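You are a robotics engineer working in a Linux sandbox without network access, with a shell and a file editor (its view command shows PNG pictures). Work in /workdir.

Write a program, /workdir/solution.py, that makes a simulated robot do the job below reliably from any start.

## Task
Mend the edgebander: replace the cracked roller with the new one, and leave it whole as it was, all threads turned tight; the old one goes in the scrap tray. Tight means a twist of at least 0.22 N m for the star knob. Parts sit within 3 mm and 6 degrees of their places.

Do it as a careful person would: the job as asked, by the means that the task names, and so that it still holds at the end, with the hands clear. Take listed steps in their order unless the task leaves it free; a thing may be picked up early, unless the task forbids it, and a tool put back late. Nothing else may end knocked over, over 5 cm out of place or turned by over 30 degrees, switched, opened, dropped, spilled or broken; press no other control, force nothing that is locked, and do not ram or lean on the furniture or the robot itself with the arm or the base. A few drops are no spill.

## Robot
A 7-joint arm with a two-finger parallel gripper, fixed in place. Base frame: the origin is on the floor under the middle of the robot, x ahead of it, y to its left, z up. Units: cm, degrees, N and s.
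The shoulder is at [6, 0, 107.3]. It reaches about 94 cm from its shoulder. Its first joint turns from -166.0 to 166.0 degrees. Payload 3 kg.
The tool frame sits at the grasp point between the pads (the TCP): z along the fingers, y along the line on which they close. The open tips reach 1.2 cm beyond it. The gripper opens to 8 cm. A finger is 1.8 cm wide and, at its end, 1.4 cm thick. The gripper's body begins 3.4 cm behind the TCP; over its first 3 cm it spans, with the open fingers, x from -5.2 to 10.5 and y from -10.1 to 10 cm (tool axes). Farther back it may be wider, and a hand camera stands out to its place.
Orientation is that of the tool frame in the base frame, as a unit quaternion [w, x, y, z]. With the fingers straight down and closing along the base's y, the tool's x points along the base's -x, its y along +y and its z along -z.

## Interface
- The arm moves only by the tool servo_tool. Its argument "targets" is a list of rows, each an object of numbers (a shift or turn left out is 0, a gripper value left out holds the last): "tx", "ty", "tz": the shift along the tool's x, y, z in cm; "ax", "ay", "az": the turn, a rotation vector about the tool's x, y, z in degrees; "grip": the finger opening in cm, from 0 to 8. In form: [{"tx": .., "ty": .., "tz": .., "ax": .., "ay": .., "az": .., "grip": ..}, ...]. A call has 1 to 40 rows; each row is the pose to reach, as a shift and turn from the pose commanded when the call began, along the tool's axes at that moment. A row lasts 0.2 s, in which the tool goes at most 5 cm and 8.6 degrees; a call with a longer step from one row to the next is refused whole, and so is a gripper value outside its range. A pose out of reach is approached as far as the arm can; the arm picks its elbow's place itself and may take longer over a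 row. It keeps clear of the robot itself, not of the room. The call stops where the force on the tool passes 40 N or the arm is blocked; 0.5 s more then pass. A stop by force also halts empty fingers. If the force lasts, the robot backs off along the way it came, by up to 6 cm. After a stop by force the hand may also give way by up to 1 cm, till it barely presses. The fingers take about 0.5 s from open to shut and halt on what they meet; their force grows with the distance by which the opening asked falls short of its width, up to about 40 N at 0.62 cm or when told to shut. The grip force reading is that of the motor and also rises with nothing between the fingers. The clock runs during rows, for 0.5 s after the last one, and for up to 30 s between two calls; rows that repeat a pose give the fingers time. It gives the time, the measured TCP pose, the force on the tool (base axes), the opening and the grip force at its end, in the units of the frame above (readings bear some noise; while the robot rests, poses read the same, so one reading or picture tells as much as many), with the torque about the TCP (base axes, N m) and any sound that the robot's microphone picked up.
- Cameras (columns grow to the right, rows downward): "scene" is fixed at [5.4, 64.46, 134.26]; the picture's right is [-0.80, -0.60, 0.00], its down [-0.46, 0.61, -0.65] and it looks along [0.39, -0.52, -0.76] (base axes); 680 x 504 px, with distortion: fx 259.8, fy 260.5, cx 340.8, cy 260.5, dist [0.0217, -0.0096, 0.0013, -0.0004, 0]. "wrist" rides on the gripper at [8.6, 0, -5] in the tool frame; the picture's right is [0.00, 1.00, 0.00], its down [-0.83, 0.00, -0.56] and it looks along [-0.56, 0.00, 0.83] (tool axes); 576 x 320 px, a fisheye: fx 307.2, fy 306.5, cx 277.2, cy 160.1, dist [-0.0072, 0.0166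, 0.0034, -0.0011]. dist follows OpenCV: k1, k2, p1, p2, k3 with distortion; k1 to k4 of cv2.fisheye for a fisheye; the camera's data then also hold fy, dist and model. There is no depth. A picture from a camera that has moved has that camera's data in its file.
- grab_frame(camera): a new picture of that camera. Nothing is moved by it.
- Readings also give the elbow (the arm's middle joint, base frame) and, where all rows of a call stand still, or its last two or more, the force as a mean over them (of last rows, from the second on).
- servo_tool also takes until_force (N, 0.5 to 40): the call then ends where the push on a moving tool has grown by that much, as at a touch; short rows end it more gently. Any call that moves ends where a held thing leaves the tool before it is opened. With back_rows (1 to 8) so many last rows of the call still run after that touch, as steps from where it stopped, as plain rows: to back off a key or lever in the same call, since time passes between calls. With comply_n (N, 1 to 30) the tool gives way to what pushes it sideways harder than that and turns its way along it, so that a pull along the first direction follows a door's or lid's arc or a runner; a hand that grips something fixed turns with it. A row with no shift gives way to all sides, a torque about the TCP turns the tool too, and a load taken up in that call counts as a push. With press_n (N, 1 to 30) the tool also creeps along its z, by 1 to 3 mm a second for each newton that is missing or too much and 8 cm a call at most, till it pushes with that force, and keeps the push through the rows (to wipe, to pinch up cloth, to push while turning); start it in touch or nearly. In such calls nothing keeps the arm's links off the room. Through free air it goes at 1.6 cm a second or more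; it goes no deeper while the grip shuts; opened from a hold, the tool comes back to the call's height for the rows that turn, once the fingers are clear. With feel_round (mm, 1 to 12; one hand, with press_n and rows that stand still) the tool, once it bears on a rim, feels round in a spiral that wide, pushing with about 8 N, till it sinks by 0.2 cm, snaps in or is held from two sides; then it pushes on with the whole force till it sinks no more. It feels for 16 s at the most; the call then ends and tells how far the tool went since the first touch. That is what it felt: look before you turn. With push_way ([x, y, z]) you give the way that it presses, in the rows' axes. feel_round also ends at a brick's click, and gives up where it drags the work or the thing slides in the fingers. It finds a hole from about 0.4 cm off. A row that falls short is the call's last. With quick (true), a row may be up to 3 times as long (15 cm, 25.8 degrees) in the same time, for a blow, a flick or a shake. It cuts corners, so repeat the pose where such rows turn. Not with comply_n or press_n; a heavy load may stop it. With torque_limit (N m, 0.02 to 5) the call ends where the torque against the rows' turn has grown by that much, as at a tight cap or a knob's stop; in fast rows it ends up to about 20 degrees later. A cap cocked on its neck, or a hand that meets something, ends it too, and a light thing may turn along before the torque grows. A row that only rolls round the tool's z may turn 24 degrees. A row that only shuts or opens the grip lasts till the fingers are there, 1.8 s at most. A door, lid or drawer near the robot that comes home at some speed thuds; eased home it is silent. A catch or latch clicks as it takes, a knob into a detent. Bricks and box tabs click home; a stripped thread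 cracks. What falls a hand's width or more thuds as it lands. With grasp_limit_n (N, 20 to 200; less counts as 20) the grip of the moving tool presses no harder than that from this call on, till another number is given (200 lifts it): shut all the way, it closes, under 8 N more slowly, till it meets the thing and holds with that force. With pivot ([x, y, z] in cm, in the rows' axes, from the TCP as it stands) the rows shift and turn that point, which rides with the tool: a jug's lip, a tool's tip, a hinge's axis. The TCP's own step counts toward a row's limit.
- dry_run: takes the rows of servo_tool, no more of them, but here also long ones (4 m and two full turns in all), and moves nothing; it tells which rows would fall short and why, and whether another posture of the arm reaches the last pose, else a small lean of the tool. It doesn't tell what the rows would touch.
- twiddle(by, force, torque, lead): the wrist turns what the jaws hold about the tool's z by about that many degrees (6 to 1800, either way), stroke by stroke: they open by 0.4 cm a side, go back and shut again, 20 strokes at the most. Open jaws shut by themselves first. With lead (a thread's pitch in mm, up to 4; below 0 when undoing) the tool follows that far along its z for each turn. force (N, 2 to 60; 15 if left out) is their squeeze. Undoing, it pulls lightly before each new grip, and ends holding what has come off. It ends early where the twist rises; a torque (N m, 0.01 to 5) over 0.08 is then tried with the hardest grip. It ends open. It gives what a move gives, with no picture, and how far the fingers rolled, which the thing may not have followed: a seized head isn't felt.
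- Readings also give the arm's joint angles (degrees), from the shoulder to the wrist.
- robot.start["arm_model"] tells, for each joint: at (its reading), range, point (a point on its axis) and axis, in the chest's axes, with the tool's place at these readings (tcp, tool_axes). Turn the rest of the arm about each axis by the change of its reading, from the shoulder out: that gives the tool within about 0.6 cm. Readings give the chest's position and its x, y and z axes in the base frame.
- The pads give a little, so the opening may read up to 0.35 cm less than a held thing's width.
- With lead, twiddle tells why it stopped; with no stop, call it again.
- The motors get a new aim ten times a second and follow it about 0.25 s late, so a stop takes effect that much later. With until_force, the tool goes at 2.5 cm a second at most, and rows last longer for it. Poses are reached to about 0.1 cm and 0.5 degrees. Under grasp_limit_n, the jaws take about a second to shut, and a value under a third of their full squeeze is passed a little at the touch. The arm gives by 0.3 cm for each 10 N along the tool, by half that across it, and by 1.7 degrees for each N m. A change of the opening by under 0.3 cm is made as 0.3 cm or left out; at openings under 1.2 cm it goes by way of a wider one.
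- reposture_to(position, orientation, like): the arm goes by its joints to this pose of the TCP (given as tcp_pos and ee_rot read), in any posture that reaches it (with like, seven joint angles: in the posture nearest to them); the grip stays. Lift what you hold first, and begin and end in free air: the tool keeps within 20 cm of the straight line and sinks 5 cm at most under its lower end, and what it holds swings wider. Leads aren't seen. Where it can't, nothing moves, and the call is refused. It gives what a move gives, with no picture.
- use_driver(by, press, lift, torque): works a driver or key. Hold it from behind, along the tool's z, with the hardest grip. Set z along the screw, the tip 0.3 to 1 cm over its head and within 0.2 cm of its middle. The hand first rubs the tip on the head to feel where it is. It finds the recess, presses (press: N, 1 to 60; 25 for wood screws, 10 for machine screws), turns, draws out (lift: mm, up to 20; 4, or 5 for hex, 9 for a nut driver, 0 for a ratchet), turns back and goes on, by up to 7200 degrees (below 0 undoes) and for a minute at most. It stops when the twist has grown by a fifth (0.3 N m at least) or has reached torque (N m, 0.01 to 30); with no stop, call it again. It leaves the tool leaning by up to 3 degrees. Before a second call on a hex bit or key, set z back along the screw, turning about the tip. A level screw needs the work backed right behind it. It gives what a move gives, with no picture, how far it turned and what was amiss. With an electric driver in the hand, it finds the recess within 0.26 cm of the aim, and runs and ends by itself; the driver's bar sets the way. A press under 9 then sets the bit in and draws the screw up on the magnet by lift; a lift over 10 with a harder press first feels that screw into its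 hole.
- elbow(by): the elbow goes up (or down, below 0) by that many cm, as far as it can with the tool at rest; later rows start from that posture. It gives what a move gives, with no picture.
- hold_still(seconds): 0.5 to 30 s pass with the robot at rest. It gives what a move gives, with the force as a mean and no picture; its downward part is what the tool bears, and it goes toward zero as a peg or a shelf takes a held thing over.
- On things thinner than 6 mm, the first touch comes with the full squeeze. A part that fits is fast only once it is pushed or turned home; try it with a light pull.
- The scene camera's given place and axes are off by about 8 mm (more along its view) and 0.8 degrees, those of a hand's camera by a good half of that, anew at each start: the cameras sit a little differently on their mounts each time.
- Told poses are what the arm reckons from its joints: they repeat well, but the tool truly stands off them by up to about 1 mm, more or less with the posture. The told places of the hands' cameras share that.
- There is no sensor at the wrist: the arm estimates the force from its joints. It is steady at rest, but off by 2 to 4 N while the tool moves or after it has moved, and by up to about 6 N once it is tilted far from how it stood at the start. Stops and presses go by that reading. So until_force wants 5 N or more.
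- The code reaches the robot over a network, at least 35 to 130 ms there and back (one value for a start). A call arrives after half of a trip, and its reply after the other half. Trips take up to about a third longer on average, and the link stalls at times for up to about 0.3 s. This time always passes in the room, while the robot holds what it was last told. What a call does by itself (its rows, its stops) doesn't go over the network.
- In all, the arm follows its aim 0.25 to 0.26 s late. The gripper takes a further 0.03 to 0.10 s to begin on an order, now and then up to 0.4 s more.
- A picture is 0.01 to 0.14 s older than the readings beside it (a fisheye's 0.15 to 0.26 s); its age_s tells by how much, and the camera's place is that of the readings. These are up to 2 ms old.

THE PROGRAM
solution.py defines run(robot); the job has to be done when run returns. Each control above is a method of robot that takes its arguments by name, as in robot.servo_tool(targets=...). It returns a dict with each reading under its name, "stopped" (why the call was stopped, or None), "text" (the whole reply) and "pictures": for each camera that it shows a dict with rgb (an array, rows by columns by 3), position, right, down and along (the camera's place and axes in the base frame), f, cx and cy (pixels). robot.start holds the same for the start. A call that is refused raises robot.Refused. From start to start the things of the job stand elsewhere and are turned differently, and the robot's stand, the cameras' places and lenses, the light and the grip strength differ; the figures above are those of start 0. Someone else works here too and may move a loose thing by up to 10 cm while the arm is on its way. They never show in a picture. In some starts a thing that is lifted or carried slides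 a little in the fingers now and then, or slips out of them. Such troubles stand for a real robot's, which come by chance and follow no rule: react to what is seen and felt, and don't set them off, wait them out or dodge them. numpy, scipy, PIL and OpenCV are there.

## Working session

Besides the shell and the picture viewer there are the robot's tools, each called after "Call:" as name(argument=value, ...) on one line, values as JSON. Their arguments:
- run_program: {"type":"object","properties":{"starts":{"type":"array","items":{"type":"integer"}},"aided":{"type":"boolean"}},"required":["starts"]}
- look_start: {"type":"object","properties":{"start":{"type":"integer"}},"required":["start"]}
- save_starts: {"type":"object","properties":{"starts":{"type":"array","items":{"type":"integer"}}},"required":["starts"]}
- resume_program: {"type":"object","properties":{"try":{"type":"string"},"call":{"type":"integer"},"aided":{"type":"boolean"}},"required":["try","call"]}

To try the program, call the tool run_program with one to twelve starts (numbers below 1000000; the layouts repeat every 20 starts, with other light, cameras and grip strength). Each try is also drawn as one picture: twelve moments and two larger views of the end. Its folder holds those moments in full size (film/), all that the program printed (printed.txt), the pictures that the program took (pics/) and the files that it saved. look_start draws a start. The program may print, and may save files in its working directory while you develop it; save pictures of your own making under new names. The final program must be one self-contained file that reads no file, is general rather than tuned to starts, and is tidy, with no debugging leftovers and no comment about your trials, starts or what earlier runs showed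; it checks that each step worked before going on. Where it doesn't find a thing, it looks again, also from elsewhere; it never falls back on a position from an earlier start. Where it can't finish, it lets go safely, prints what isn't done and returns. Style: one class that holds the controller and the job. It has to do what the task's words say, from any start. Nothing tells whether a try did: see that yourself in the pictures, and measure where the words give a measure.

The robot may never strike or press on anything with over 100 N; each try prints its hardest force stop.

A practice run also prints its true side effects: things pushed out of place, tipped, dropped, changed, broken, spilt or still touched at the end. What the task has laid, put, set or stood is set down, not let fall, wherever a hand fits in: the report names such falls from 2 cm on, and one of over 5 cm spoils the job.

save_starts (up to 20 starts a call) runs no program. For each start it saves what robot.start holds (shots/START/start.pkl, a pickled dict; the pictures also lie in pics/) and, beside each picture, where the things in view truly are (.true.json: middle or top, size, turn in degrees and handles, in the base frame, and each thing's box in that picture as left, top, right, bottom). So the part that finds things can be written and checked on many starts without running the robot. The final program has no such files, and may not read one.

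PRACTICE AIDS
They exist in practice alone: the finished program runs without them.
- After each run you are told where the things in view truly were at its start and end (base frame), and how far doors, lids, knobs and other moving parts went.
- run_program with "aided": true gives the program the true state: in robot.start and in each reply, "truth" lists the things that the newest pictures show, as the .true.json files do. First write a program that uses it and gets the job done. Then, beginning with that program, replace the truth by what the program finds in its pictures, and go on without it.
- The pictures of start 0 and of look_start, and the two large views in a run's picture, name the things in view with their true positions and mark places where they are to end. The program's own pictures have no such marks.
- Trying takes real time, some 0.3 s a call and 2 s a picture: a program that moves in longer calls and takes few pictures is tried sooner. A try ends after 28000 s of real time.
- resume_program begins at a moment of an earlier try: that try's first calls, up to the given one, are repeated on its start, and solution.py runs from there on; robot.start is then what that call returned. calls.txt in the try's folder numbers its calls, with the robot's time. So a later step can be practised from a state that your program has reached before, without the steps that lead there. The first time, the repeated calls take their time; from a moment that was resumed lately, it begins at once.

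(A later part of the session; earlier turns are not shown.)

```bash
cd /workdir && cat src/c_vision.py && cat dev/util.py dev/base.py dev/sheet.py && ls runs runs/* | head -120
```

```text
# ---------------------------------------------------------------- pictures

def ramp(values, zero, one):
    return np.clip((values - zero) / (one - zero), 0, 1)


def make_view(picture, hand=None):
    """A picture with its camera's pose and maps of how well each pixel fits each colour."""
    rgb = cv2.GaussianBlur(picture["rgb"].astype(np.float32), (0, 0), 0.6)
    logs = np.log(rgb + 2)
    warm, gold = logs[..., 0] - logs[..., 1], logs[..., 1] - logs[..., 2]
    pale = (np.abs(warm - 0.15) < 0.22) & (np.abs(gold - 0.12) < 0.2) & (rgb.min(axis=2) > 35) & (rgb.max(axis=2) < 250)
    if pale.sum() < 100:
        pale = np.ones_like(pale)
    warm, gold = warm - np.median(warm[pale]), gold - np.median(gold[pale])
    light = rgb[..., 1] / np.median(rgb[..., 1][pale])
    grey = ramp(np.hypot(warm, gold), 0.3, 0.17)
    colours = {
        "yellow": ramp(gold - 1.5 * np.maximum(warm, 0.15), 0.15, 0.45) * ramp(warm, -0.1, 0.05),
        "orange": ramp(warm, 0.33, 0.47) * ramp(gold, 0.35, 0.6),
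        "red": ramp(warm, 0.35, 0.6) * ramp(gold - 0.3 * warm, 0.25, 0.1),
        "brown": ramp(warm + gold, 0.15, 0.35) * ramp(warm - gold, 0.35, 0.15) * ramp(warm, 0.55, 0.45) * ramp(gold, 1.1, 0.9),
        "black": ramp(np.hypot(warm, gold), 0.45, 0.3) * ramp(light, 0.85, 0.25),
        "grey": grey * ramp(light, 0.45, 0.65),
    }
    camera = np.eye(4)
    camera[:3, :3] = Rotation.from_matrix(np.column_stack([picture[k] for k in ("right", "down", "along")])).as_matrix()
    camera[:3, 3] = picture["position"]
    return SimpleNamespace(rgb=rgb, light=light, colours=colours, camera=camera, hand=hand or [],
                           fisheye=picture["model"] == "fisheye", dist=np.asarray(picture["dist"], float),
                           focal=np.array([picture["f"], picture["fy"]]), centre=np.array([picture["cx"], picture["cy"]]))


def to_pixels(view, points):
    """Pixels of points given in the camera's frame; points behind it land far outside."""
    k = view.dist
    flat = points[..., :2] / np.maximum(points[..., 2:], 1e-3)
    r = np.linalg.norm(flat, axis=-1, keepdims=True) + 1e-9
    if view.fisheye:
        angle = np.arctan(r)
        flat = flat / r * angle * np.polyval([*k[3::-1], 1], angle ** 2)
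    else:
        x, y, r2 = flat[..., :1], flat[..., 1:], np.minimum(r * r, 3.5)
        flat = flat * np.polyval([k[4], k[1], k[0], 1], r2) + np.concatenate(
            [2 * k[2] * x * y + k[3] * (r2 + 2 * x * x), k[2] * (r2 + 2 * y * y) + 2 * k[3] * x * y], axis=-1)
    return flat * view.focal + view.centre


def project(view, points):
    return to_pixels(view, carry(inverse(view.camera), points))


def on_plane(view, pixels, z):
    """Where the rays through these pixels meet the level plane at height z."""
    matrix = np.array([[view.focal[0], 0, view.centre[0]], [0, view.focal[1], view.centre[1]], [0, 0, 1]])
    undistort = cv2.fisheye.undistortPoints if view.fisheye else cv2.undistortPoints
    flat = undistort(np.asarray(pixels, float).reshape(-1, 1, 2), matrix, view.dist).reshape(-1, 2)
    rays = np.column_stack([flat, np.ones(len(flat))]) @ view.camera[:3, :3].T
    return view.camera[:3, 3] + rays * (z - view.camera[2, 3]) / np.minimum(rays[:, 2:], -1e-3)


def in_picture(view, pixels, margin=0.0):
    size = np.array(view.light.shape[::-1])
    return np.all((pixels >= margin) & (pixels <= size - 1 - margin), axis=-1)


def sample(image, pixels):
    """Bilinear samples of an image at an array of pixels."""
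    limit = np.array(image.shape[1::-1]) - 1.001
    pixels = np.clip(pixels, 0, limit)
    x, y = pixels[..., 0].astype(int), pixels[..., 1].astype(int)
    a, b = pixels[..., 0] - x, pixels[..., 1] - y
    if image.ndim == 3:
        a, b = a[..., None], b[..., None]
    return (image[y, x] * (1 - a) + image[y, x + 1] * a) * (1 - b) + (image[y + 1, x] * (1 - a) + image[y + 1, x + 1] * a) * b


def in_sight(view, points, solids, margin=0.1):
    """Which points lie in the picture with neither a solid nor a finger in front of them."""
    offsets = view.camera[:3, 3] - points
    steps = np.arange(0.5, 14, 0.3)[:, None]
    clear = distance_to(solids, points[:, None] + unit(offsets)[:, None] * steps).min(axis=1, initial=9) > margin
    if view.hand:
        near = view.camera[:3, 3] - unit(offsets)[:, None] * np.arange(6, 14, 0.3)[:, None]
        clear &= distance_to(view.hand, near).min(axis=1, initial=9) > 0.15
    return clear & in_picture(view, project(view, points), 4)


def find_edges(view, place, shapes, colour, solids, reach):
    """Outline points of a placed shape and where the picture shows them, within `reach` pixels.

    Returns points in the shape's frame, edge pixels, edge normals and how many were sought.
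    """
    local, tangents, outward = silhouette(shapes, carry(inverse(place), view.camera[:3, 3]))
    keep = in_sight(view, carry(place, local), solids)
    local, tangents, outward = local[keep], tangents[keep], outward[keep]
    pixels, along, out = (project(view, carry(place, local + step)) for step in (0, 0.01 * tangents, 0.01 * outward))
    normals = unit(along - pixels)[:, ::-1] * (1, -1)
    normals *= np.sign(np.sum(normals * (out - pixels), axis=1, keepdims=True))
    offsets = np.arange(-reach, reach + 0.01, 0.5)

    def profile(image, shift):
        return sample(image, pixels[:, None] + normals[:, None] * (offsets + shift)[:, None])

    if colour == "bright":
        strength = np.maximum(profile(view.rgb, -1) - profile(view.rgb, 1), 0).mean(axis=2)
        score = strength * profile(view.colours["grey"], -2.5) * (profile(view.light, -4) > 1.08 * profile(view.light, 3))
    elif colour == "black":
        strength = np.maximum(profile(view.rgb, 1) - profile(view.rgb, -1), 0).max(axis=2)
        ratio = profile(view.rgb, -2.5).sum(axis=2) / (profile(view.rgb, 2.5).sum(axis=2) + 1)
        score = 4 * np.sqrt(strength) * ramp(ratio, 0.9, 0.55) * ramp(profile(view.colours[colour], -2.5), 0.1, 0.6)
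    else:
        strength = np.linalg.norm(profile(view.rgb, -1) - profile(view.rgb, 1), axis=2)
        change = profile(view.colours[colour], -2.5) - profile(view.colours[colour], 2.5)
        score = np.sqrt(strength) * np.maximum(change - 0.3, 0) * 4
    peaks = (strength[:, 1:-1] >= strength[:, :-2]) & (strength[:, 1:-1] > strength[:, 2:])
    score = score[:, 1:-1] * peaks * (1 - 0.5 * (offsets[1:-1] / reach) ** 2)
    best, rows = score.argmax(axis=1), np.arange(len(local))
    before, peak, after = (strength[rows, best + shift] for shift in range(3))
    found = offsets[best + 1] + 0.25 * (after - before) / np.maximum(2 * peak - before - after, 1e-6)
    edges = pixels + normals * found[:, None]
    good = (score[rows, best] > 2.5) & in_picture(view, edges, 2)
    return local[good], edges[good], normals[good], len(local)


def fit_outlines(views, place, outlines, freedom, reaches, axes=None, mount_freedom=np.zeros(6)):
    """Move a thing, and if allowed the camera on its mount, till its outlines match the views.

    `outlines` lists (pose in the thing, shape, colour, solids in the thing's frame that may
    hide it). `freedom` gives the expected error of its shift and turn along `axes`.
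    Returns the pose, the mount's correction and the share of the outline that matches.
    """
    spread = np.concatenate([freedom, mount_freedom])
    free = np.flatnonzero(spread)
    pivot = pose(place[:3, 3])
    if axes is not None:
        pivot[:3, :3] = axes[:3, :3]
    rest = inverse(pivot) @ place

    def unpack(values):
        full = np.zeros(12)
        full[free] = values * spread[free]
        return pivot @ pose(full[:3], full[3:6]) @ rest, pose(full[6:9], full[9:])

    def misfits(values):
        moved, mount = unpack(values)
        return np.concatenate([np.sum((to_pixels(view, carry(inverse(view.camera @ mount) @ moved, points)) - edges) * normals, axis=1)
                               for view, points, edges, normals in matches])

    values, match = np.zeros(len(free)), 0.0
    for reach in reaches:
        moved, mount = unpack(values)
        matches, sought = [], 0
        for view in views:
            corrected = SimpleNamespace(**{**vars(view), "camera": view.camera @ mount})
            for offset, shapes, colour, solids in outlines:
                solids = [(moved @ where, parts) for where, parts in solids]
                points, edges, normals, count = find_edges(corrected, moved @ offset, shapes, colour, solids, reach)
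                matches.append((view, carry(offset, points), edges, normals))
                sought += count
        if sum(len(found[1]) for found in matches) < 12:
            return moved, mount, 0.0
        values = least_squares(lambda v: np.concatenate([misfits(v), 0.5 * v]), values,
                               loss="cauchy", f_scale=max(0.4, reach / 6), max_nfev=30).x
        match = np.sum(np.abs(misfits(values)) < 1.5) / sought
    return (*unpack(values), match)


def cover(view, solids):
    """The pixels that the solids cover."""
    mask = np.zeros(view.light.shape, np.uint8)
    for place, shapes in solids:
        for shape in shapes:
            pixels = np.clip(project(view, carry(place, rim_points([shape]))), -2000, 2000)
            cv2.fillConvexPoly(mask, cv2.convexHull(np.round(pixels * 4).astype(np.int32)), 1, shift=2)
    return mask > 0


def blobs(mask, least):
    """The connected patches of a mask as (patch, middle), largest first."""
    count, labels, stats, middles = cv2.connectedComponentsWithStats(mask.astype(np.uint8))
    order = sorted(range(1, count), key=lambda i: -stats[i, cv2.CC_STAT_AREA])
    return [(labels == i, middles[i]) for i in order[:25] if stats[i, cv2.CC_STAT_AREA] >= least]


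def spot_machine(view, plate_z):
    """The machine's rough pose, from the colours of bar, knob, coil and plate, and a score up to 1."""
    ring = np.array([(np.cos(a), np.sin(a), 0) for a in np.arange(8) * np.pi / 4])
    marks = [("yellow", [(x, y, 5.7) for x in (3.2, 4, 6) for y in (-1, 1)]),
             ("black", ring + (0, 0, 7.6)),
             ("brown", ring * 3 + (5.5, 12.3, 2.9))]
    inside = np.array([(-7, y, 0) for y in range(-10, 17, 4)] + [(x, -10, 0) for x in (-4, 3, 6.5)], float)
    outside = np.array([(-11, y, BENCH_Z) for y in range(-10, 17, 4)] + [(x, -15, BENCH_Z) for x in (-4, 3, 6.5)], float)
    best = (0.0, None)
    for _, middle in blobs(view.colours["yellow"] > 0.5, 5):
        seed = on_plane(view, middle, plate_z + 5.5)[0]
        if np.linalg.norm(seed[:2]) > 110:
            continue
        places = np.array([level(seed[0], seed[1], plate_z, yaw) @ level(-back, side)
                           for yaw in range(0, 360, 3) for back in (2.5, 3.3, 4.1, 4.9) for side in (-0.7, 0, 0.7)])

        def look_up(image, points):
            pixels = project(view, np.einsum("nij,mj->nmi", places[:, :3, :3], np.array(points, float)) + places[:, None, :3, 3])
            return sample(image, pixels), in_picture(view, pixels)

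        shares = [np.where(seen, value, 0.3).mean(axis=1) for value, seen in (look_up(view.colours[c], p) for c, p in marks)]
        (plate, seen), (bench, also_seen) = look_up(view.light, inside), look_up(view.light, outside)
        contrast = ramp(plate / (bench + 0.01), 1.0, 1.2) * look_up(view.colours["grey"], inside)[0]
        shares.append(np.where(seen & also_seen, contrast, 0.3).mean(axis=1))
        scores = np.prod(shares, axis=0) ** 0.25
        if scores.max() > best[0]:
            best = (float(scores.max()), places[scores.argmax()])
    return best


def guesses(view, thing, supports, hidden):
    """Poses at which a thing would cover a patch of its colour, as (overlap, pose), best first.

    `supports` lists (height, test of a point) for the surfaces that it may lie on.
    """
    found = []
    for threshold in (0.3, 0.55, 0.8) if thing.colour == "black" else (0.5,):
        mask = ((view.colours[thing.colour] > threshold) & ~hidden).astype(np.uint8)
        mask = cv2.morphologyEx(cv2.morphologyEx(mask, cv2.MORPH_CLOSE, np.ones((3, 3))), cv2.MORPH_OPEN, np.ones((3, 3)))
        for patch, middle in blobs(mask, 30):
            contour = max(cv2.findContours(patch.astype(np.uint8), cv2.RETR_EXTERNAL, cv2.CHAIN_APPROX_SIMPLE)[0], key=len)
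            patch = cv2.fillConvexPoly(np.zeros_like(mask), cv2.convexHull(contour), 1) > 0
            middle = np.argwhere(patch).mean(axis=0)[::-1]
            for floor, bears in supports:
                for turn, height, period in thing.rests:
                    centre = on_plane(view, middle, floor + height)[0]
                    if not bears(centre):
                        continue
                    tried = []
                    for yaw in np.arange(0, max(period, 1), 20 if period > 180 else 10):
                        place = level(*centre, yaw) @ pose(turn=turn)
                        covered = cover(view, [(place, thing.shapes)]) & ~hidden
                        if not 0.4 < patch.sum() / (covered.sum() + 1) < 1.8:
                            break
                        shift = centre - on_plane(view, np.argwhere(covered).mean(axis=0)[::-1], floor + height)[0]
                        place = pose(shift) @ place
                        covered = cover(view, [(place, thing.shapes)]) & ~hidden
                        tried.append((np.sum(covered & patch) / np.sum(covered | patch), place))
                    if tried:
                        found.append(max(tried, key=lambda guess: guess[0]))
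    return sorted(found, key=lambda guess: -guess[0])


import pickle, glob, sys, importlib
sys.path.insert(0,'/workdir/dev')
from lib import *
def load(f): return pickle.load(open(f,'rb'))
def tool_of(d):
    q=d['rot']; T=np.eye(4); T[:3,:3]=Rotation.from_quat([q[1],q[2],q[3],q[0]]).as_matrix(); T[:3,3]=d['tcp']; return T
def lview(f, opening=None, mount=None):
    d=load(f); T=tool_of(d)
    v=make_view(d['pic'], [(T, fingers(opening or d.get('opening',8)))] if d['pic']['model']=='fisheye' else None); v.raw=d['pic']['rgb']; v.tool=T; v.truth=d.get('truth')
    if mount is not None: v.camera=v.camera@mount
    return v
def draw(v, items, s=2, edges=None):
    im=cv2.resize(v.raw[:,:,::-1],None,fx=s,fy=s,interpolation=cv2.INTER_CUBIC)
    for place,shapes,col in items:
        for sh in ([shapes] if len(shapes)<4 else [[x] for x in shapes]):
            P=silhouette(sh,carry(inverse(place),v.camera[:3,3]))[0]
            for p in project(v,carry(place,P)):
                if np.abs(p).max()<2000: cv2.circle(im,tuple(((p+.5)*s*4-2).astype(int)),3,col,-1,cv2.LINE_AA,2)
    return im
def grid(ims, out, cols):
    ims=list(ims)
    h=max(i.shape[0] for i in ims); w=max(i.shape[1] for i in ims)
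    ims=[cv2.copyMakeBorder(i,0,h-i.shape[0],0,w-i.shape[1],0) for i in ims]
    while len(ims)%cols: ims.append(np.zeros_like(ims[0]))
    cv2.imwrite(out,np.vstack([np.hstack(ims[i:i+cols]) for i in range(0,len(ims),cols)]))
import numpy as np, cv2, pickle
from scipy.spatial.transform import Rotation as Rot

def quat_R(q):
    return Rot.from_quat([q[1], q[2], q[3], q[0]]).as_matrix()
def down(yaw, pitch=0):
    return (Rot.from_euler('z', yaw, degrees=True) * Rot.from_euler('y', 180 + pitch, degrees=True)).as_matrix()

class Arm:
    def __init__(s, robot):
        s.r = robot
        s.last = robot.start
        s.p = np.array(robot.start['tcp_pos'], float)
        s.R = quat_R(robot.start['ee_rot'])
        s.n = 0
    def sync(s):
        s.p = np.array(s.last['tcp_pos'], float); s.R = quat_R(s.last['ee_rot'])
    def log(s, tag):
        o = s.last
        print(tag, 't', o['time_s'], o['tcp_pos'], o['ee_rot'], 'F', o['ft_force'], 'T', o['ft_torque'], 'open', o['opening'], o['finger_force'], 'stop', o['stopped'], 'q', o.get('joint angles'))
    def go(s, p=None, R=None, grip=None, step=3.0, astep=8.0, hold=0, **kw):
        p = s.p if p is None else np.array(p, float)
        R = s.R if R is None else R
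        while True:
            d = s.R.T @ (p - s.p)
            rv = np.degrees(Rot.from_matrix(s.R.T @ R).as_rotvec())
            n = max(1, int(np.ceil(max(np.linalg.norm(d) / step, np.linalg.norm(rv) / astep))))
            m = min(n, 40 - hold)
            rows = []
            for i in list(range(1, m + 1)) + [m] * hold:
                f = i / n
                row = dict(zip(('tx', 'ty', 'tz', 'ax', 'ay', 'az'), map(float, [*(d * f), *(rv * f)])))
                if grip is not None: row['grip'] = grip
                rows.append(row)
            s.last = s.r.servo_tool(targets=rows, **kw)
            s.p = s.p + s.R @ (d * m / n); s.R = s.R @ Rot.from_rotvec(np.radians(rv * m / n)).as_matrix()
            if s.last['stopped']:
                s.sync(); break
            if m == n: break
        return s.last
    def shot(s, name, cam='wrist'):
        o = s.r.grab_frame(camera=cam)
        pic = o['pictures'][cam]
        pickle.dump(dict(pic=pic, tcp=s.last['tcp_pos'], rot=s.last['ee_rot'], truth=o.get('truth')), open(f'{name}.pkl', 'wb'))
        cv2.imwrite(f'{name}.png', pic['rgb'][:, :, ::-1])
        return pic
    def truth(s, name, o=None):
        t = (o or s.r.start)['truth']
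        if isinstance(t, dict): t = t.get('things', t)
        return [x for x in t if x['name'] == name][0]
import sys, cv2, numpy as np
def sheet(files, out, cols=3, s=1.0):
    im=[]
    for f in files:
        x=cv2.imread(f); x=cv2.resize(x,None,fx=s,fy=s,interpolation=cv2.INTER_CUBIC)
        cv2.putText(x,f.split('/')[-1][:-4],(4,16),0,.55,(0,255,0),1); im.append(x)
    h=max(i.shape[0] for i in im); w=max(i.shape[1] for i in im)
    im=[cv2.copyMakeBorder(i,0,h-i.shape[0],0,w-i.shape[1],0) for i in im]
    while len(im)%cols: im.append(np.zeros_like(im[0]))
    cv2.imwrite(out,np.vstack([np.hstack(im[i:i+cols]) for i in range(0,len(im),cols)]))
if __name__=='__main__':
    sheet(sys.argv[4:], sys.argv[1], int(sys.argv[2]), float(sys.argv[3]))
runs:
002_start1
003_start2
004_start2
005_start2
006_start2
007_start0
007_start1
007_start11
007_start4
007_start7
007_start8

runs/002_start1:
pics

runs/003_start2:
calls.txt
film
film.png
l0.pkl
l0.png
l1.pkl
l1.png
l2.pkl
l2.png
l3.pkl
l3.png
l4.pkl
l4.png
l5.pkl
l5.png
m0.pkl
m0.png
m1.pkl
m1.png
m2.pkl
m2.png
m3.pkl
m3.png
m4.pkl
m4.png
m5.pkl
m5.png
m6.pkl
m6.png
pics
printed.txt
solution.py

runs/004_start2:
calls.txt
film
film.png
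k0.pkl
k0.png
k1.pkl
k1.png
k2.pkl
k2.png
k3.pkl
k3.png
k4.pkl
k4.png
pics
printed.txt
solution.py

runs/005_start2:
b0.pkl
b0.png
b1.pkl
b1.png
b2.pkl
b2.png
b3.pkl
b3.png
b4.pkl
b4.png
b5.pkl
b5.png
b6.pkl
b6.png
b7.pkl
b7.png
calls.txt
film
film.png
k0.pkl
k0.png
k1.pkl
k1.png
k2.pkl
k2.png
k3.pkl
k3.png
k4.pkl
k4.png
k5.pkl
k5.png
pics
printed.txt
r0.pkl
r0.png
r1.pkl
r1.png
r2.pkl
r2.png
r3.pkl
r3.png
r4.pkl
r4.png
r5.pkl
r5.png
r6.pkl
r6.png
s0.pkl
s0.png
s1.pkl
s1.png
```

```bash
cd /workdir && cat runs/005_start2/solution.py; echo ------; cat runs/006_start2/solution.py; echo -----; cat runs/006_start2/printed.txt | cut -c1-330 | tail -60; cat runs/007_start0/solution.py
```

```text
import numpy as np, cv2, pickle
from scipy.spatial.transform import Rotation as Rot

def quat_R(q):
    return Rot.from_quat([q[1], q[2], q[3], q[0]]).as_matrix()
def down(yaw, pitch=0):
    return (Rot.from_euler('z', yaw, degrees=True) * Rot.from_euler('y', 180 + pitch, degrees=True)).as_matrix()

class Arm:
    def __init__(s, robot):
        s.r = robot
        s.last = robot.start
        s.p = np.array(robot.start['tcp_pos'], float)
        s.R = quat_R(robot.start['ee_rot'])
        s.n = 0
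    def sync(s):
        s.p = np.array(s.last['tcp_pos'], float); s.R = quat_R(s.last['ee_rot'])
    def log(s, tag):
        o = s.last
        print(tag, 't', o['time_s'], o['tcp_pos'], o['ee_rot'], 'F', o['ft_force'], 'T', o['ft_torque'], 'open', o['opening'], o['finger_force'], 'stop', o['stopped'], 'q', o.get('joint angles'))
    def go(s, p=None, R=None, grip=None, step=3.0, astep=8.0, hold=0, **kw):
        p = s.p if p is None else np.array(p, float)
        R = s.R if R is None else R
        while True:
            d = s.R.T @ (p - s.p)
            rv = np.degrees(Rot.from_matrix(s.R.T @ R).as_rotvec())
            n = max(1, int(np.ceil(max(np.linalg.norm(d) / step, np.linalg.norm(rv) / astep))))
            m = min(n, 40 - hold)
            rows = []
            for i in list(range(1, m + 1)) + [m] * hold:
                f = i / n
                row = dict(zip(('tx', 'ty', 'tz', 'ax', 'ay', 'az'), map(float, [*(d * f), *(rv * f)])))
                if grip is not None: row['grip'] = grip
                rows.append(row)
            s.last = s.r.servo_tool(targets=rows, **kw)
            s.p = s.p + s.R @ (d * m / n); s.R = s.R @ Rot.from_rotvec(np.radians(rv * m / n)).as_matrix()
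            if s.last['stopped']:
                s.sync(); break
            if m == n: break
        return s.last
    def shot(s, name, cam='wrist'):
        o = s.r.grab_frame(camera=cam)
        pic = o['pictures'][cam]
        pickle.dump(dict(pic=pic, tcp=s.last['tcp_pos'], rot=s.last['ee_rot'], truth=o.get('truth')), open(f'{name}.pkl', 'wb'))
        cv2.imwrite(f'{name}.png', pic['rgb'][:, :, ::-1])
        return pic
    def truth(s, name, o=None):
        t = (o or s.r.start)['truth']
        if isinstance(t, dict): t = t.get('things', t)
        return [x for x in t if x['name'] == name][0]

def run(robot):
    a = Arm(robot)
    k = np.array([45.69, 37.21, 0]); u = np.array([1,1,0])/2**.5; v = np.array([-1,1,0])/2**.5
    P = lambda du, dv, z: k + du*u + dv*v + [0,0,z]
    a.go(P(0,0,90), step=1); a.log('up'); a.shot('k0')
    a.go(P(0,0,90), down(135)); a.go(P(0,0,90), down(45)); a.log('turned'); a.shot('k1')
    a.go(P(0,0,86.5), down(45)); a.shot('k2')
    a.go(P(4,0,86.5), down(45)); a.shot('k3')
    a.go(P(0,0,90)); a.go(P(-6,-5,90)); a.go(P(-6,-5,80)); a.go(P(-6,-5,77), until_force=6, step=.3); a.log('touch'); a.shot('k4')
    a.go(grip=6, hold=1); a.log('open'); a.shot('k5')
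    a.go(P(-6,-5,90)); a.go(P(2.5,0,90)); a.shot('b0'); a.go(P(2.5,0,85)); a.shot('b1')
    a.go(P(2.5,0,82.0)); a.shot('b2'); a.go(grip=0, hold=1); a.log('bar'); a.shot('b3')
    a.go(P(2.5,0,82.5), step=.3); a.log('lift')
    a.go(P(2.5,0,85), step=.5); a.log('lift'); a.shot('b4')
    a.go(P(2.5,0,90)); a.shot('b5')
    a.go(P(-6,5,90), down(135)); a.go(P(-6,5,80)); a.go(P(-6,5,76), until_force=6, step=.3); a.log('touch'); a.shot('b6')
    a.go(grip=6, hold=1); a.log('open'); a.shot('b7')
    a.go(P(-6,5,90)); a.go(P(0,0,90), down(45), grip=7); a.shot('r0'); a.go(P(2.5,0,86)); a.shot('r1'); a.go(P(0,0,86))
    a.go(P(0,0,80)); a.shot('r2'); a.go(grip=0, hold=1); a.log('roller'); a.shot('r3')
    a.go(P(0,0,81), step=.3); a.log('lift')
    a.go(P(0,0,88), step=1); a.log('lift'); a.shot('r4')
    o = robot.grab_frame(camera='scene'); print(o['truth'])
    a.go([17.7,65.8,90], step=4); a.go([17.7,65.8,80]); a.go([17.7,65.8,76], until_force=6, step=.3); a.log('touch'); a.shot('r5')
    a.go(grip=6, hold=1); a.go([17.7,65.8,90], grip=8); a.shot('r6')
    a.go(P(0,0,90)); a.shot('s0'); a.go(P(0,0,85.5)); a.shot('s1'); a.go(P(-5,0,85.5)); a.shot('s2')
    a.go(P(2.5,0,88), down(-45)); a.shot('s3'); a.go(P(2.5,4,85.5)); a.shot('s4'); a.go(P(2.5,4,85.5), down(-45,-25)); a.shot('s5')
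    a.go(P(0,0,95), down(45)); a.shot('s6')
------
import numpy as np, cv2, pickle
from scipy.spatial.transform import Rotation as Rot

def quat_R(q):
    return Rot.from_quat([q[1], q[2], q[3], q[0]]).as_matrix()
def down(yaw, pitch=0):
    return (Rot.from_euler('z', yaw, degrees=True) * Rot.from_euler('y', 180 + pitch, degrees=True)).as_matrix()

class Arm:
    def __init__(s, robot):
        s.r = robot
        s.last = robot.start
        s.p = np.array(robot.start['tcp_pos'], float)
        s.R = quat_R(robot.start['ee_rot'])
        s.n = 0
    def sync(s):
        s.p = np.array(s.last['tcp_pos'], float); s.R = quat_R(s.last['ee_rot'])
    def log(s, tag):
        o = s.last
        print(tag, 't', o['time_s'], o['tcp_pos'], o['ee_rot'], 'F', o['ft_force'], 'T', o['ft_torque'], 'open', o['opening'], o['finger_force'], 'stop', o['stopped'], 'q', o.get('joint angles'))
    def go(s, p=None, R=None, grip=None, step=3.0, astep=8.0, hold=0, **kw):
        p = s.p if p is None else np.array(p, float)
        R = s.R if R is None else R
        while True:
            d = s.R.T @ (p - s.p)
            rv = np.degrees(Rot.from_matrix(s.R.T @ R).as_rotvec())
            n = max(1, int(np.ceil(max(np.linalg.norm(d) / step, np.linalg.norm(rv) / astep))))
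            m = min(n, 40 - hold)
            rows = []
            for i in list(range(1, m + 1)) + [m] * hold:
                f = i / n
                row = dict(zip(('tx', 'ty', 'tz', 'ax', 'ay', 'az'), map(float, [*(d * f), *(rv * f)])))
                if grip is not None: row['grip'] = grip
                rows.append(row)
            s.last = s.r.servo_tool(targets=rows, **kw)
            s.p = s.p + s.R @ (d * m / n); s.R = s.R @ Rot.from_rotvec(np.radians(rv * m / n)).as_matrix()
            if s.last['stopped']:
                s.sync(); break
            if m == n: break
        return s.last
    def shot(s, name, cam='wrist'):
        o = s.r.grab_frame(camera=cam)
        pic = o['pictures'][cam]
        pickle.dump(dict(pic=pic, tcp=s.last['tcp_pos'], rot=s.last['ee_rot'], truth=o.get('truth')), open(f'{name}.pkl', 'wb'))
        cv2.imwrite(f'{name}.png', pic['rgb'][:, :, ::-1])
        return pic
    def truth(s, name, o=None):
        t = (o or s.r.start)['truth']
        if isinstance(t, dict): t = t.get('things', t)
        return [x for x in t if x['name'] == name][0]

def run(robot):
    a = Arm(robot)
    k = np.array([45.69, 37.21, 0]); u = np.array([1,1,0])/2**.5; v = np.array([-1,1,0])/2**.5
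    P = lambda du, dv, z: k + du*u + dv*v + [0,0,z]
    def tr(n):
        o = robot.grab_frame(camera='scene'); print([(t['name'],t['centre'],t['yaw'],t['tilt']) for t in o['truth'] if t['name'] in n])
    a.go([26,51.9,90], down(45), grip=7); a.shot('n0'); a.go([26,51.9,83]); a.shot('n1'); a.go([26,51.9,77.6], step=1.5); a.log('at')
    a.go(grip=0, hold=1); a.log('shut'); a.shot('n2')
    a.go([26,51.9,89]); a.go(P(0,0,89)); a.go(P(0,0,87.5)); a.shot('n3')
    a.go(P(0,0,80), until_force=6, step=.4); a.log('down'); a.shot('n4'); tr(['roller'])
    a.go(grip=6.5, hold=1); a.go(P(0,0,88)); a.shot('n5'); tr(['roller','bridge bar'])
    a.go([37.9,36.5,88], down(135)); a.go([37.9-2,36.5+2,88], down(135), grip=5);a.shot('n6')
    a.go([37.9-1,36.5+1,78.0], step=1, until_force=8); a.log('bar'); a.shot('n7')
-----
at t 255.3 [26.05, 52.0, 77.53] [-0.001, -0.382, 0.924, -0.001] F [-0.5, 0.7, 0.5] T [0.01, 0.0, 0.06] open 7.0 0.0 stop None q [61.4, 32.0, 6.8, 123.8, -8.7, 24.9, 30.1]
shut t 257.0 [26.06, 52.0, 77.56] [0.0, -0.382, 0.924, -0.001] F [-0.3, 1.2, 0.6] T [-0.06, 0.02, 0.05] open 4.12 27.7 stop None q [61.3, 31.9, 6.8, 123.8, -8.7, 24.9, 30.1]
down t 264.8 [45.74, 37.29, 83.66] [0.0, -0.382, 0.924, -0.001] F [1.3, 2.3, -1.1] T [-0.21, 0.02, 0.06] open 4.12 27.9 stop stopped in row 11: the force on the tool changed by as much as was asked; the commanded pose now lies on the row's line, as far along as the tool got q [41.7, 21.9, 1.4, 128.2, -1.3, 30.1, -0.8]
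[('roller', [45.6, 37.2, 82.2], 152.0, 0)]
[('roller', [45.7, 37.2, 78.9], 150.0, 0), ('bridge bar', [37.9, 36.5, 76.9], 45.0, 0)]
bar t 276.6 [36.82, 37.45, 78.09] [0.001, 0.924, -0.383, 0.0] F [-0.4, 0.6, 1.9] T [0.03, -0.14, 0.2] open 5.02 0.2 stop None q [36.5, 24.4, 11.6, 138.3, -15.5, 18.5, -73.1]
import numpy as np, cv2, pickle
from scipy.spatial.transform import Rotation as Rot

def quat_R(q):
    return Rot.from_quat([q[1], q[2], q[3], q[0]]).as_matrix()
def down(yaw, pitch=0):
    return (Rot.from_euler('z', yaw, degrees=True) * Rot.from_euler('y', 180 + pitch, degrees=True)).as_matrix()

class Arm:
    def __init__(s, robot):
        s.r = robot
        s.last = robot.start
        s.p = np.array(robot.start['tcp_pos'], float)
        s.R = quat_R(robot.start['ee_rot'])
        s.n = 0
    def sync(s):
        s.p = np.array(s.last['tcp_pos'], float); s.R = quat_R(s.last['ee_rot'])
    def log(s, tag):
        o = s.last
        print(tag, 't', o['time_s'], o['tcp_pos'], o['ee_rot'], 'F', o['ft_force'], 'T', o['ft_torque'], 'open', o['opening'], o['finger_force'], 'stop', o['stopped'], 'q', o.get('joint angles'))
    def go(s, p=None, R=None, grip=None, step=3.0, astep=8.0, hold=0, **kw):
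        p = s.p if p is None else np.array(p, float)
        R = s.R if R is None else R
        while True:
            d = s.R.T @ (p - s.p)
            rv = np.degrees(Rot.from_matrix(s.R.T @ R).as_rotvec())
            n = max(1, int(np.ceil(max(np.linalg.norm(d) / step, np.linalg.norm(rv) / astep))))
            m = min(n, 40 - hold)
            rows = []
            for i in list(range(1, m + 1)) + [m] * hold:
                f = i / n
                row = dict(zip(('tx', 'ty', 'tz', 'ax', 'ay', 'az'), map(float, [*(d * f), *(rv * f)])))
                if grip is not None: row['grip'] = grip
                rows.append(row)
            s.last = s.r.servo_tool(targets=rows, **kw)
            s.p = s.p + s.R @ (d * m / n); s.R = s.R @ Rot.from_rotvec(np.radians(rv * m / n)).as_matrix()
            if s.last['stopped']:
                s.sync(); break
            if m == n: break
        return s.last
    def shot(s, name, cam='wrist'):
        o = s.r.grab_frame(camera=cam)
        pic = o['pictures'][cam]
        pickle.dump(dict(pic=pic, tcp=s.last['tcp_pos'], rot=s.last['ee_rot'], truth=o.get('truth')), open(f'{name}.pkl', 'wb'))
        cv2.imwrite(f'{name}.png', pic['rgb'][:, :, ::-1])
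        return pic
    def truth(s, name, o=None):
        t = (o or s.r.start)['truth']
        if isinstance(t, dict): t = t.get('things', t)
        return [x for x in t if x['name'] == name][0]

def run(robot):
    a = Arm(robot)
    T = {}
    def upd(o):
        for t in o['truth']: T[t['name']] = t
    def see(name, *names, cam='wrist'):
        o = robot.grab_frame(camera=cam); upd(o)
        pic = o['pictures'][cam]
        a.n += 1
        pickle.dump(dict(pic=pic, tcp=a.last['tcp_pos'], rot=a.last['ee_rot'], truth=o.get('truth'), opening=a.last['opening']), open(f's{a.n:02d}_{name}.pkl', 'wb'))
        print(a.n, name, 't', a.last['time_s'], a.last['tcp_pos'], a.last['opening'], 'F', a.last['ft_force'], (a.last['stopped'] or '')[:90], [(t['name'], t['centre'], t['yaw'], t['tilt']) for t in o['truth'] if t['name'] in names])
    upd(robot.start)
    if 'star knob' not in T: see('x', cam='scene')
    k = np.array(T['star knob']['centre']); k[2] = 0
    yaw = T['star knob']['yaw'] + 90
    if abs(yaw - 45) < 1:
        k[0] = 45.675 + round((k[0] - 45.675) / 3.5355) * 3.5355; k[1] = 37.195 + round((k[1] - 37.195) / 3.5355) * 3.5355
    u = np.array([np.cos(np.radians(yaw)), np.sin(np.radians(yaw)), 0]); v = np.array([-u[1], u[0], 0])
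    P = lambda du, dv, z: k + du*u + dv*v + [0,0,z]
    D = down(yaw)
    print('machine', k, yaw)
    a.go([*a.p[:2], 108]); a.go(P(0,0,108), D, step=4); a.go(P(2,0,100), D); see('cal')
    a.go(P(0,0,90), down(yaw-80)); see('cal')
    a.go(P(0,0,90), D); see('cal')
    a.go(P(0,0,90), down(yaw+80)); see('cal')
    a.go(P(0,0,90), down(yaw+30)); a.go(P(0,0,84.1), grip=5, step=2); a.go(grip=0); see('knobgrip', 'star knob')
    a.last = robot.twiddle(by=-1800, lead=-1.25, torque=0.8); a.sync(); print(a.last['text'].split('chest axes')[1].split('\n')[1:], a.last['joint angles'])
    if 'come off' not in a.last['text']:
        a.last = robot.twiddle(by=-1080, lead=-1.25, torque=0.8); a.sync(); print(a.last['text'].split('chest axes')[1].split('\n')[1:], a.last['joint angles'])
    see('knoboff', 'star knob')
    a.go([*a.p[:2], 86.2], grip=0, step=1)
    j7 = a.last['joint angles']
    cur = np.degrees(np.arctan2(-a.R[1,0], -a.R[0,0])); d = (yaw - cur + 180) % 360 - 180
    if j7[6] < -100 and d > 0: d -= 360
    if j7[6] > 100 and d < 0: d += 360
    a.go(R=down(cur + d/2)); a.go(R=D); see('knobup', 'star knob')
    def carry(p, name, **kw):
        a.go(p, **kw)
        if a.last['stopped']: see('stop', name); see('stop', name, cam='scene')
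    def put(p, name, zlo):
        a.go([p[0], p[1], zlo + 0.8], step=1.5)
        see('low', name)
        a.go([p[0], p[1], zlo - 0.5], until_force=6, step=.15); see('touch', name)
        a.go(grip=min(8, a.last['opening'] + 1.2)); a.go(a.p + [0,0,3])
    def pick(name, dz, width, dyaw=0):
        for i in range(3):
            c = np.array(T[name]['centre'])
            a.go([*a.p[:2], max(a.p[2], 87)]); a.go([c[0], c[1], 87], down(yaw + dyaw), grip=width, step=4); see('over', name)
            c = np.array(T[name]['centre'])
            a.go(c + [0,0,dz+4], step=2); see('near', name)
            if np.linalg.norm(c - T[name]['centre']) > .3: see('moved', name, cam='scene'); continue
            a.go(c + [0,0,dz], step=1); see('at', name)
            if np.linalg.norm(c - T[name]['centre']) > .3: see('moved', name, cam='scene'); continue
            a.go(grip=0); see('grip', name)
            if a.last['opening'] > 2: return True
            a.go(grip=width); see('moved', name, cam='scene')
    def insert(p, name, z0, z1):
        a.go([*p[:2], z0], step=1); see('above', name)
        for i in range(3):
            a.go([*p[:2], z1], until_force=10, step=.25); see('ins', name)
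            if a.p[2] < z1 + .45: break
    carry(P(-6.5,-11,86.2), 'star knob'); put(a.p, 'star knob', 78.3)
    a.go([*a.p[:2], 87]); a.go(P(2.5,0,87), grip=4.6); see('bar', 'bridge bar', 'star knob'); a.go(P(2.5,0,82.5), step=1.5); a.go(grip=0); see('bargrip', 'bridge bar')
    carry(P(2.5,0,85.3), 'bridge bar', step=.6); carry(P(-7,9,85.3), 'bridge bar'); put(a.p, 'bridge bar', 77.8)
    a.go([*a.p[:2], 87]); a.go(P(0,0,87), grip=6); see('old', 'bridge bar', 'cracked roller'); a.go(P(0,0,80.5), step=1.5); a.go(grip=0); see('oldgrip', 'cracked roller')
    carry(P(0,0,87.6), 'cracked roller', step=1)
    s = np.array(T['scrap']['top']); carry([s[0], s[1], 87.6], 'cracked roller'); see('tray', 'cracked roller'); s = np.array(T['scrap']['top']); put(s, 'cracked roller', 78.1)
    if not pick('roller', 1.7, 6.5): return
    carry([*a.p[:2], 87.8], 'roller'); carry(P(0,0,87.8), 'roller'); insert(P(0,0,0), 'roller', 87.6, 80.3)
    a.go(grip=5.6); a.go(P(0,0,87)); see('rolleron', 'roller', 'bridge bar', 'star knob')
    if not pick('bridge bar', 0.9, 4.6, (T['bridge bar']['yaw'] + 90 - yaw + 90) % 180 - 90): return
    carry([*a.p[:2], 85.3], 'bridge bar'); carry(P(2.5,0,85.3), 'bridge bar', R=down(yaw)); insert(P(2.5,0,0), 'bridge bar', 85.0, 82.2)
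    a.go(grip=4.6); a.go(P(2.5,0,87)); see('baron', 'roller', 'bridge bar', 'star knob')
    if not pick('star knob', 0.85, 5, (T['star knob']['yaw'] + 120 - yaw + 30) % 60 - 30): return
    carry([*a.p[:2], 86], 'star knob'); carry(P(0,0,86), 'star knob'); see('above', 'star knob')
    a.go(P(0,0,84.3), until_force=6, step=.15); see('ins', 'star knob')
    for i in range(3):
        a.last = robot.twiddle(by=1080, lead=1.25, torque=0.3); a.sync(); print(a.last['text'].split('chest axes')[1].split('\n')[1:], a.last['ft_torque'], a.last['joint angles'])
        see('tw', 'star knob')
        if a.last['stopped'] or 'stopped' in a.last['text']: break
    a.go(a.p + [0,0,6], grip=6); see('end', 'star knob', 'roller', 'bridge bar')
```

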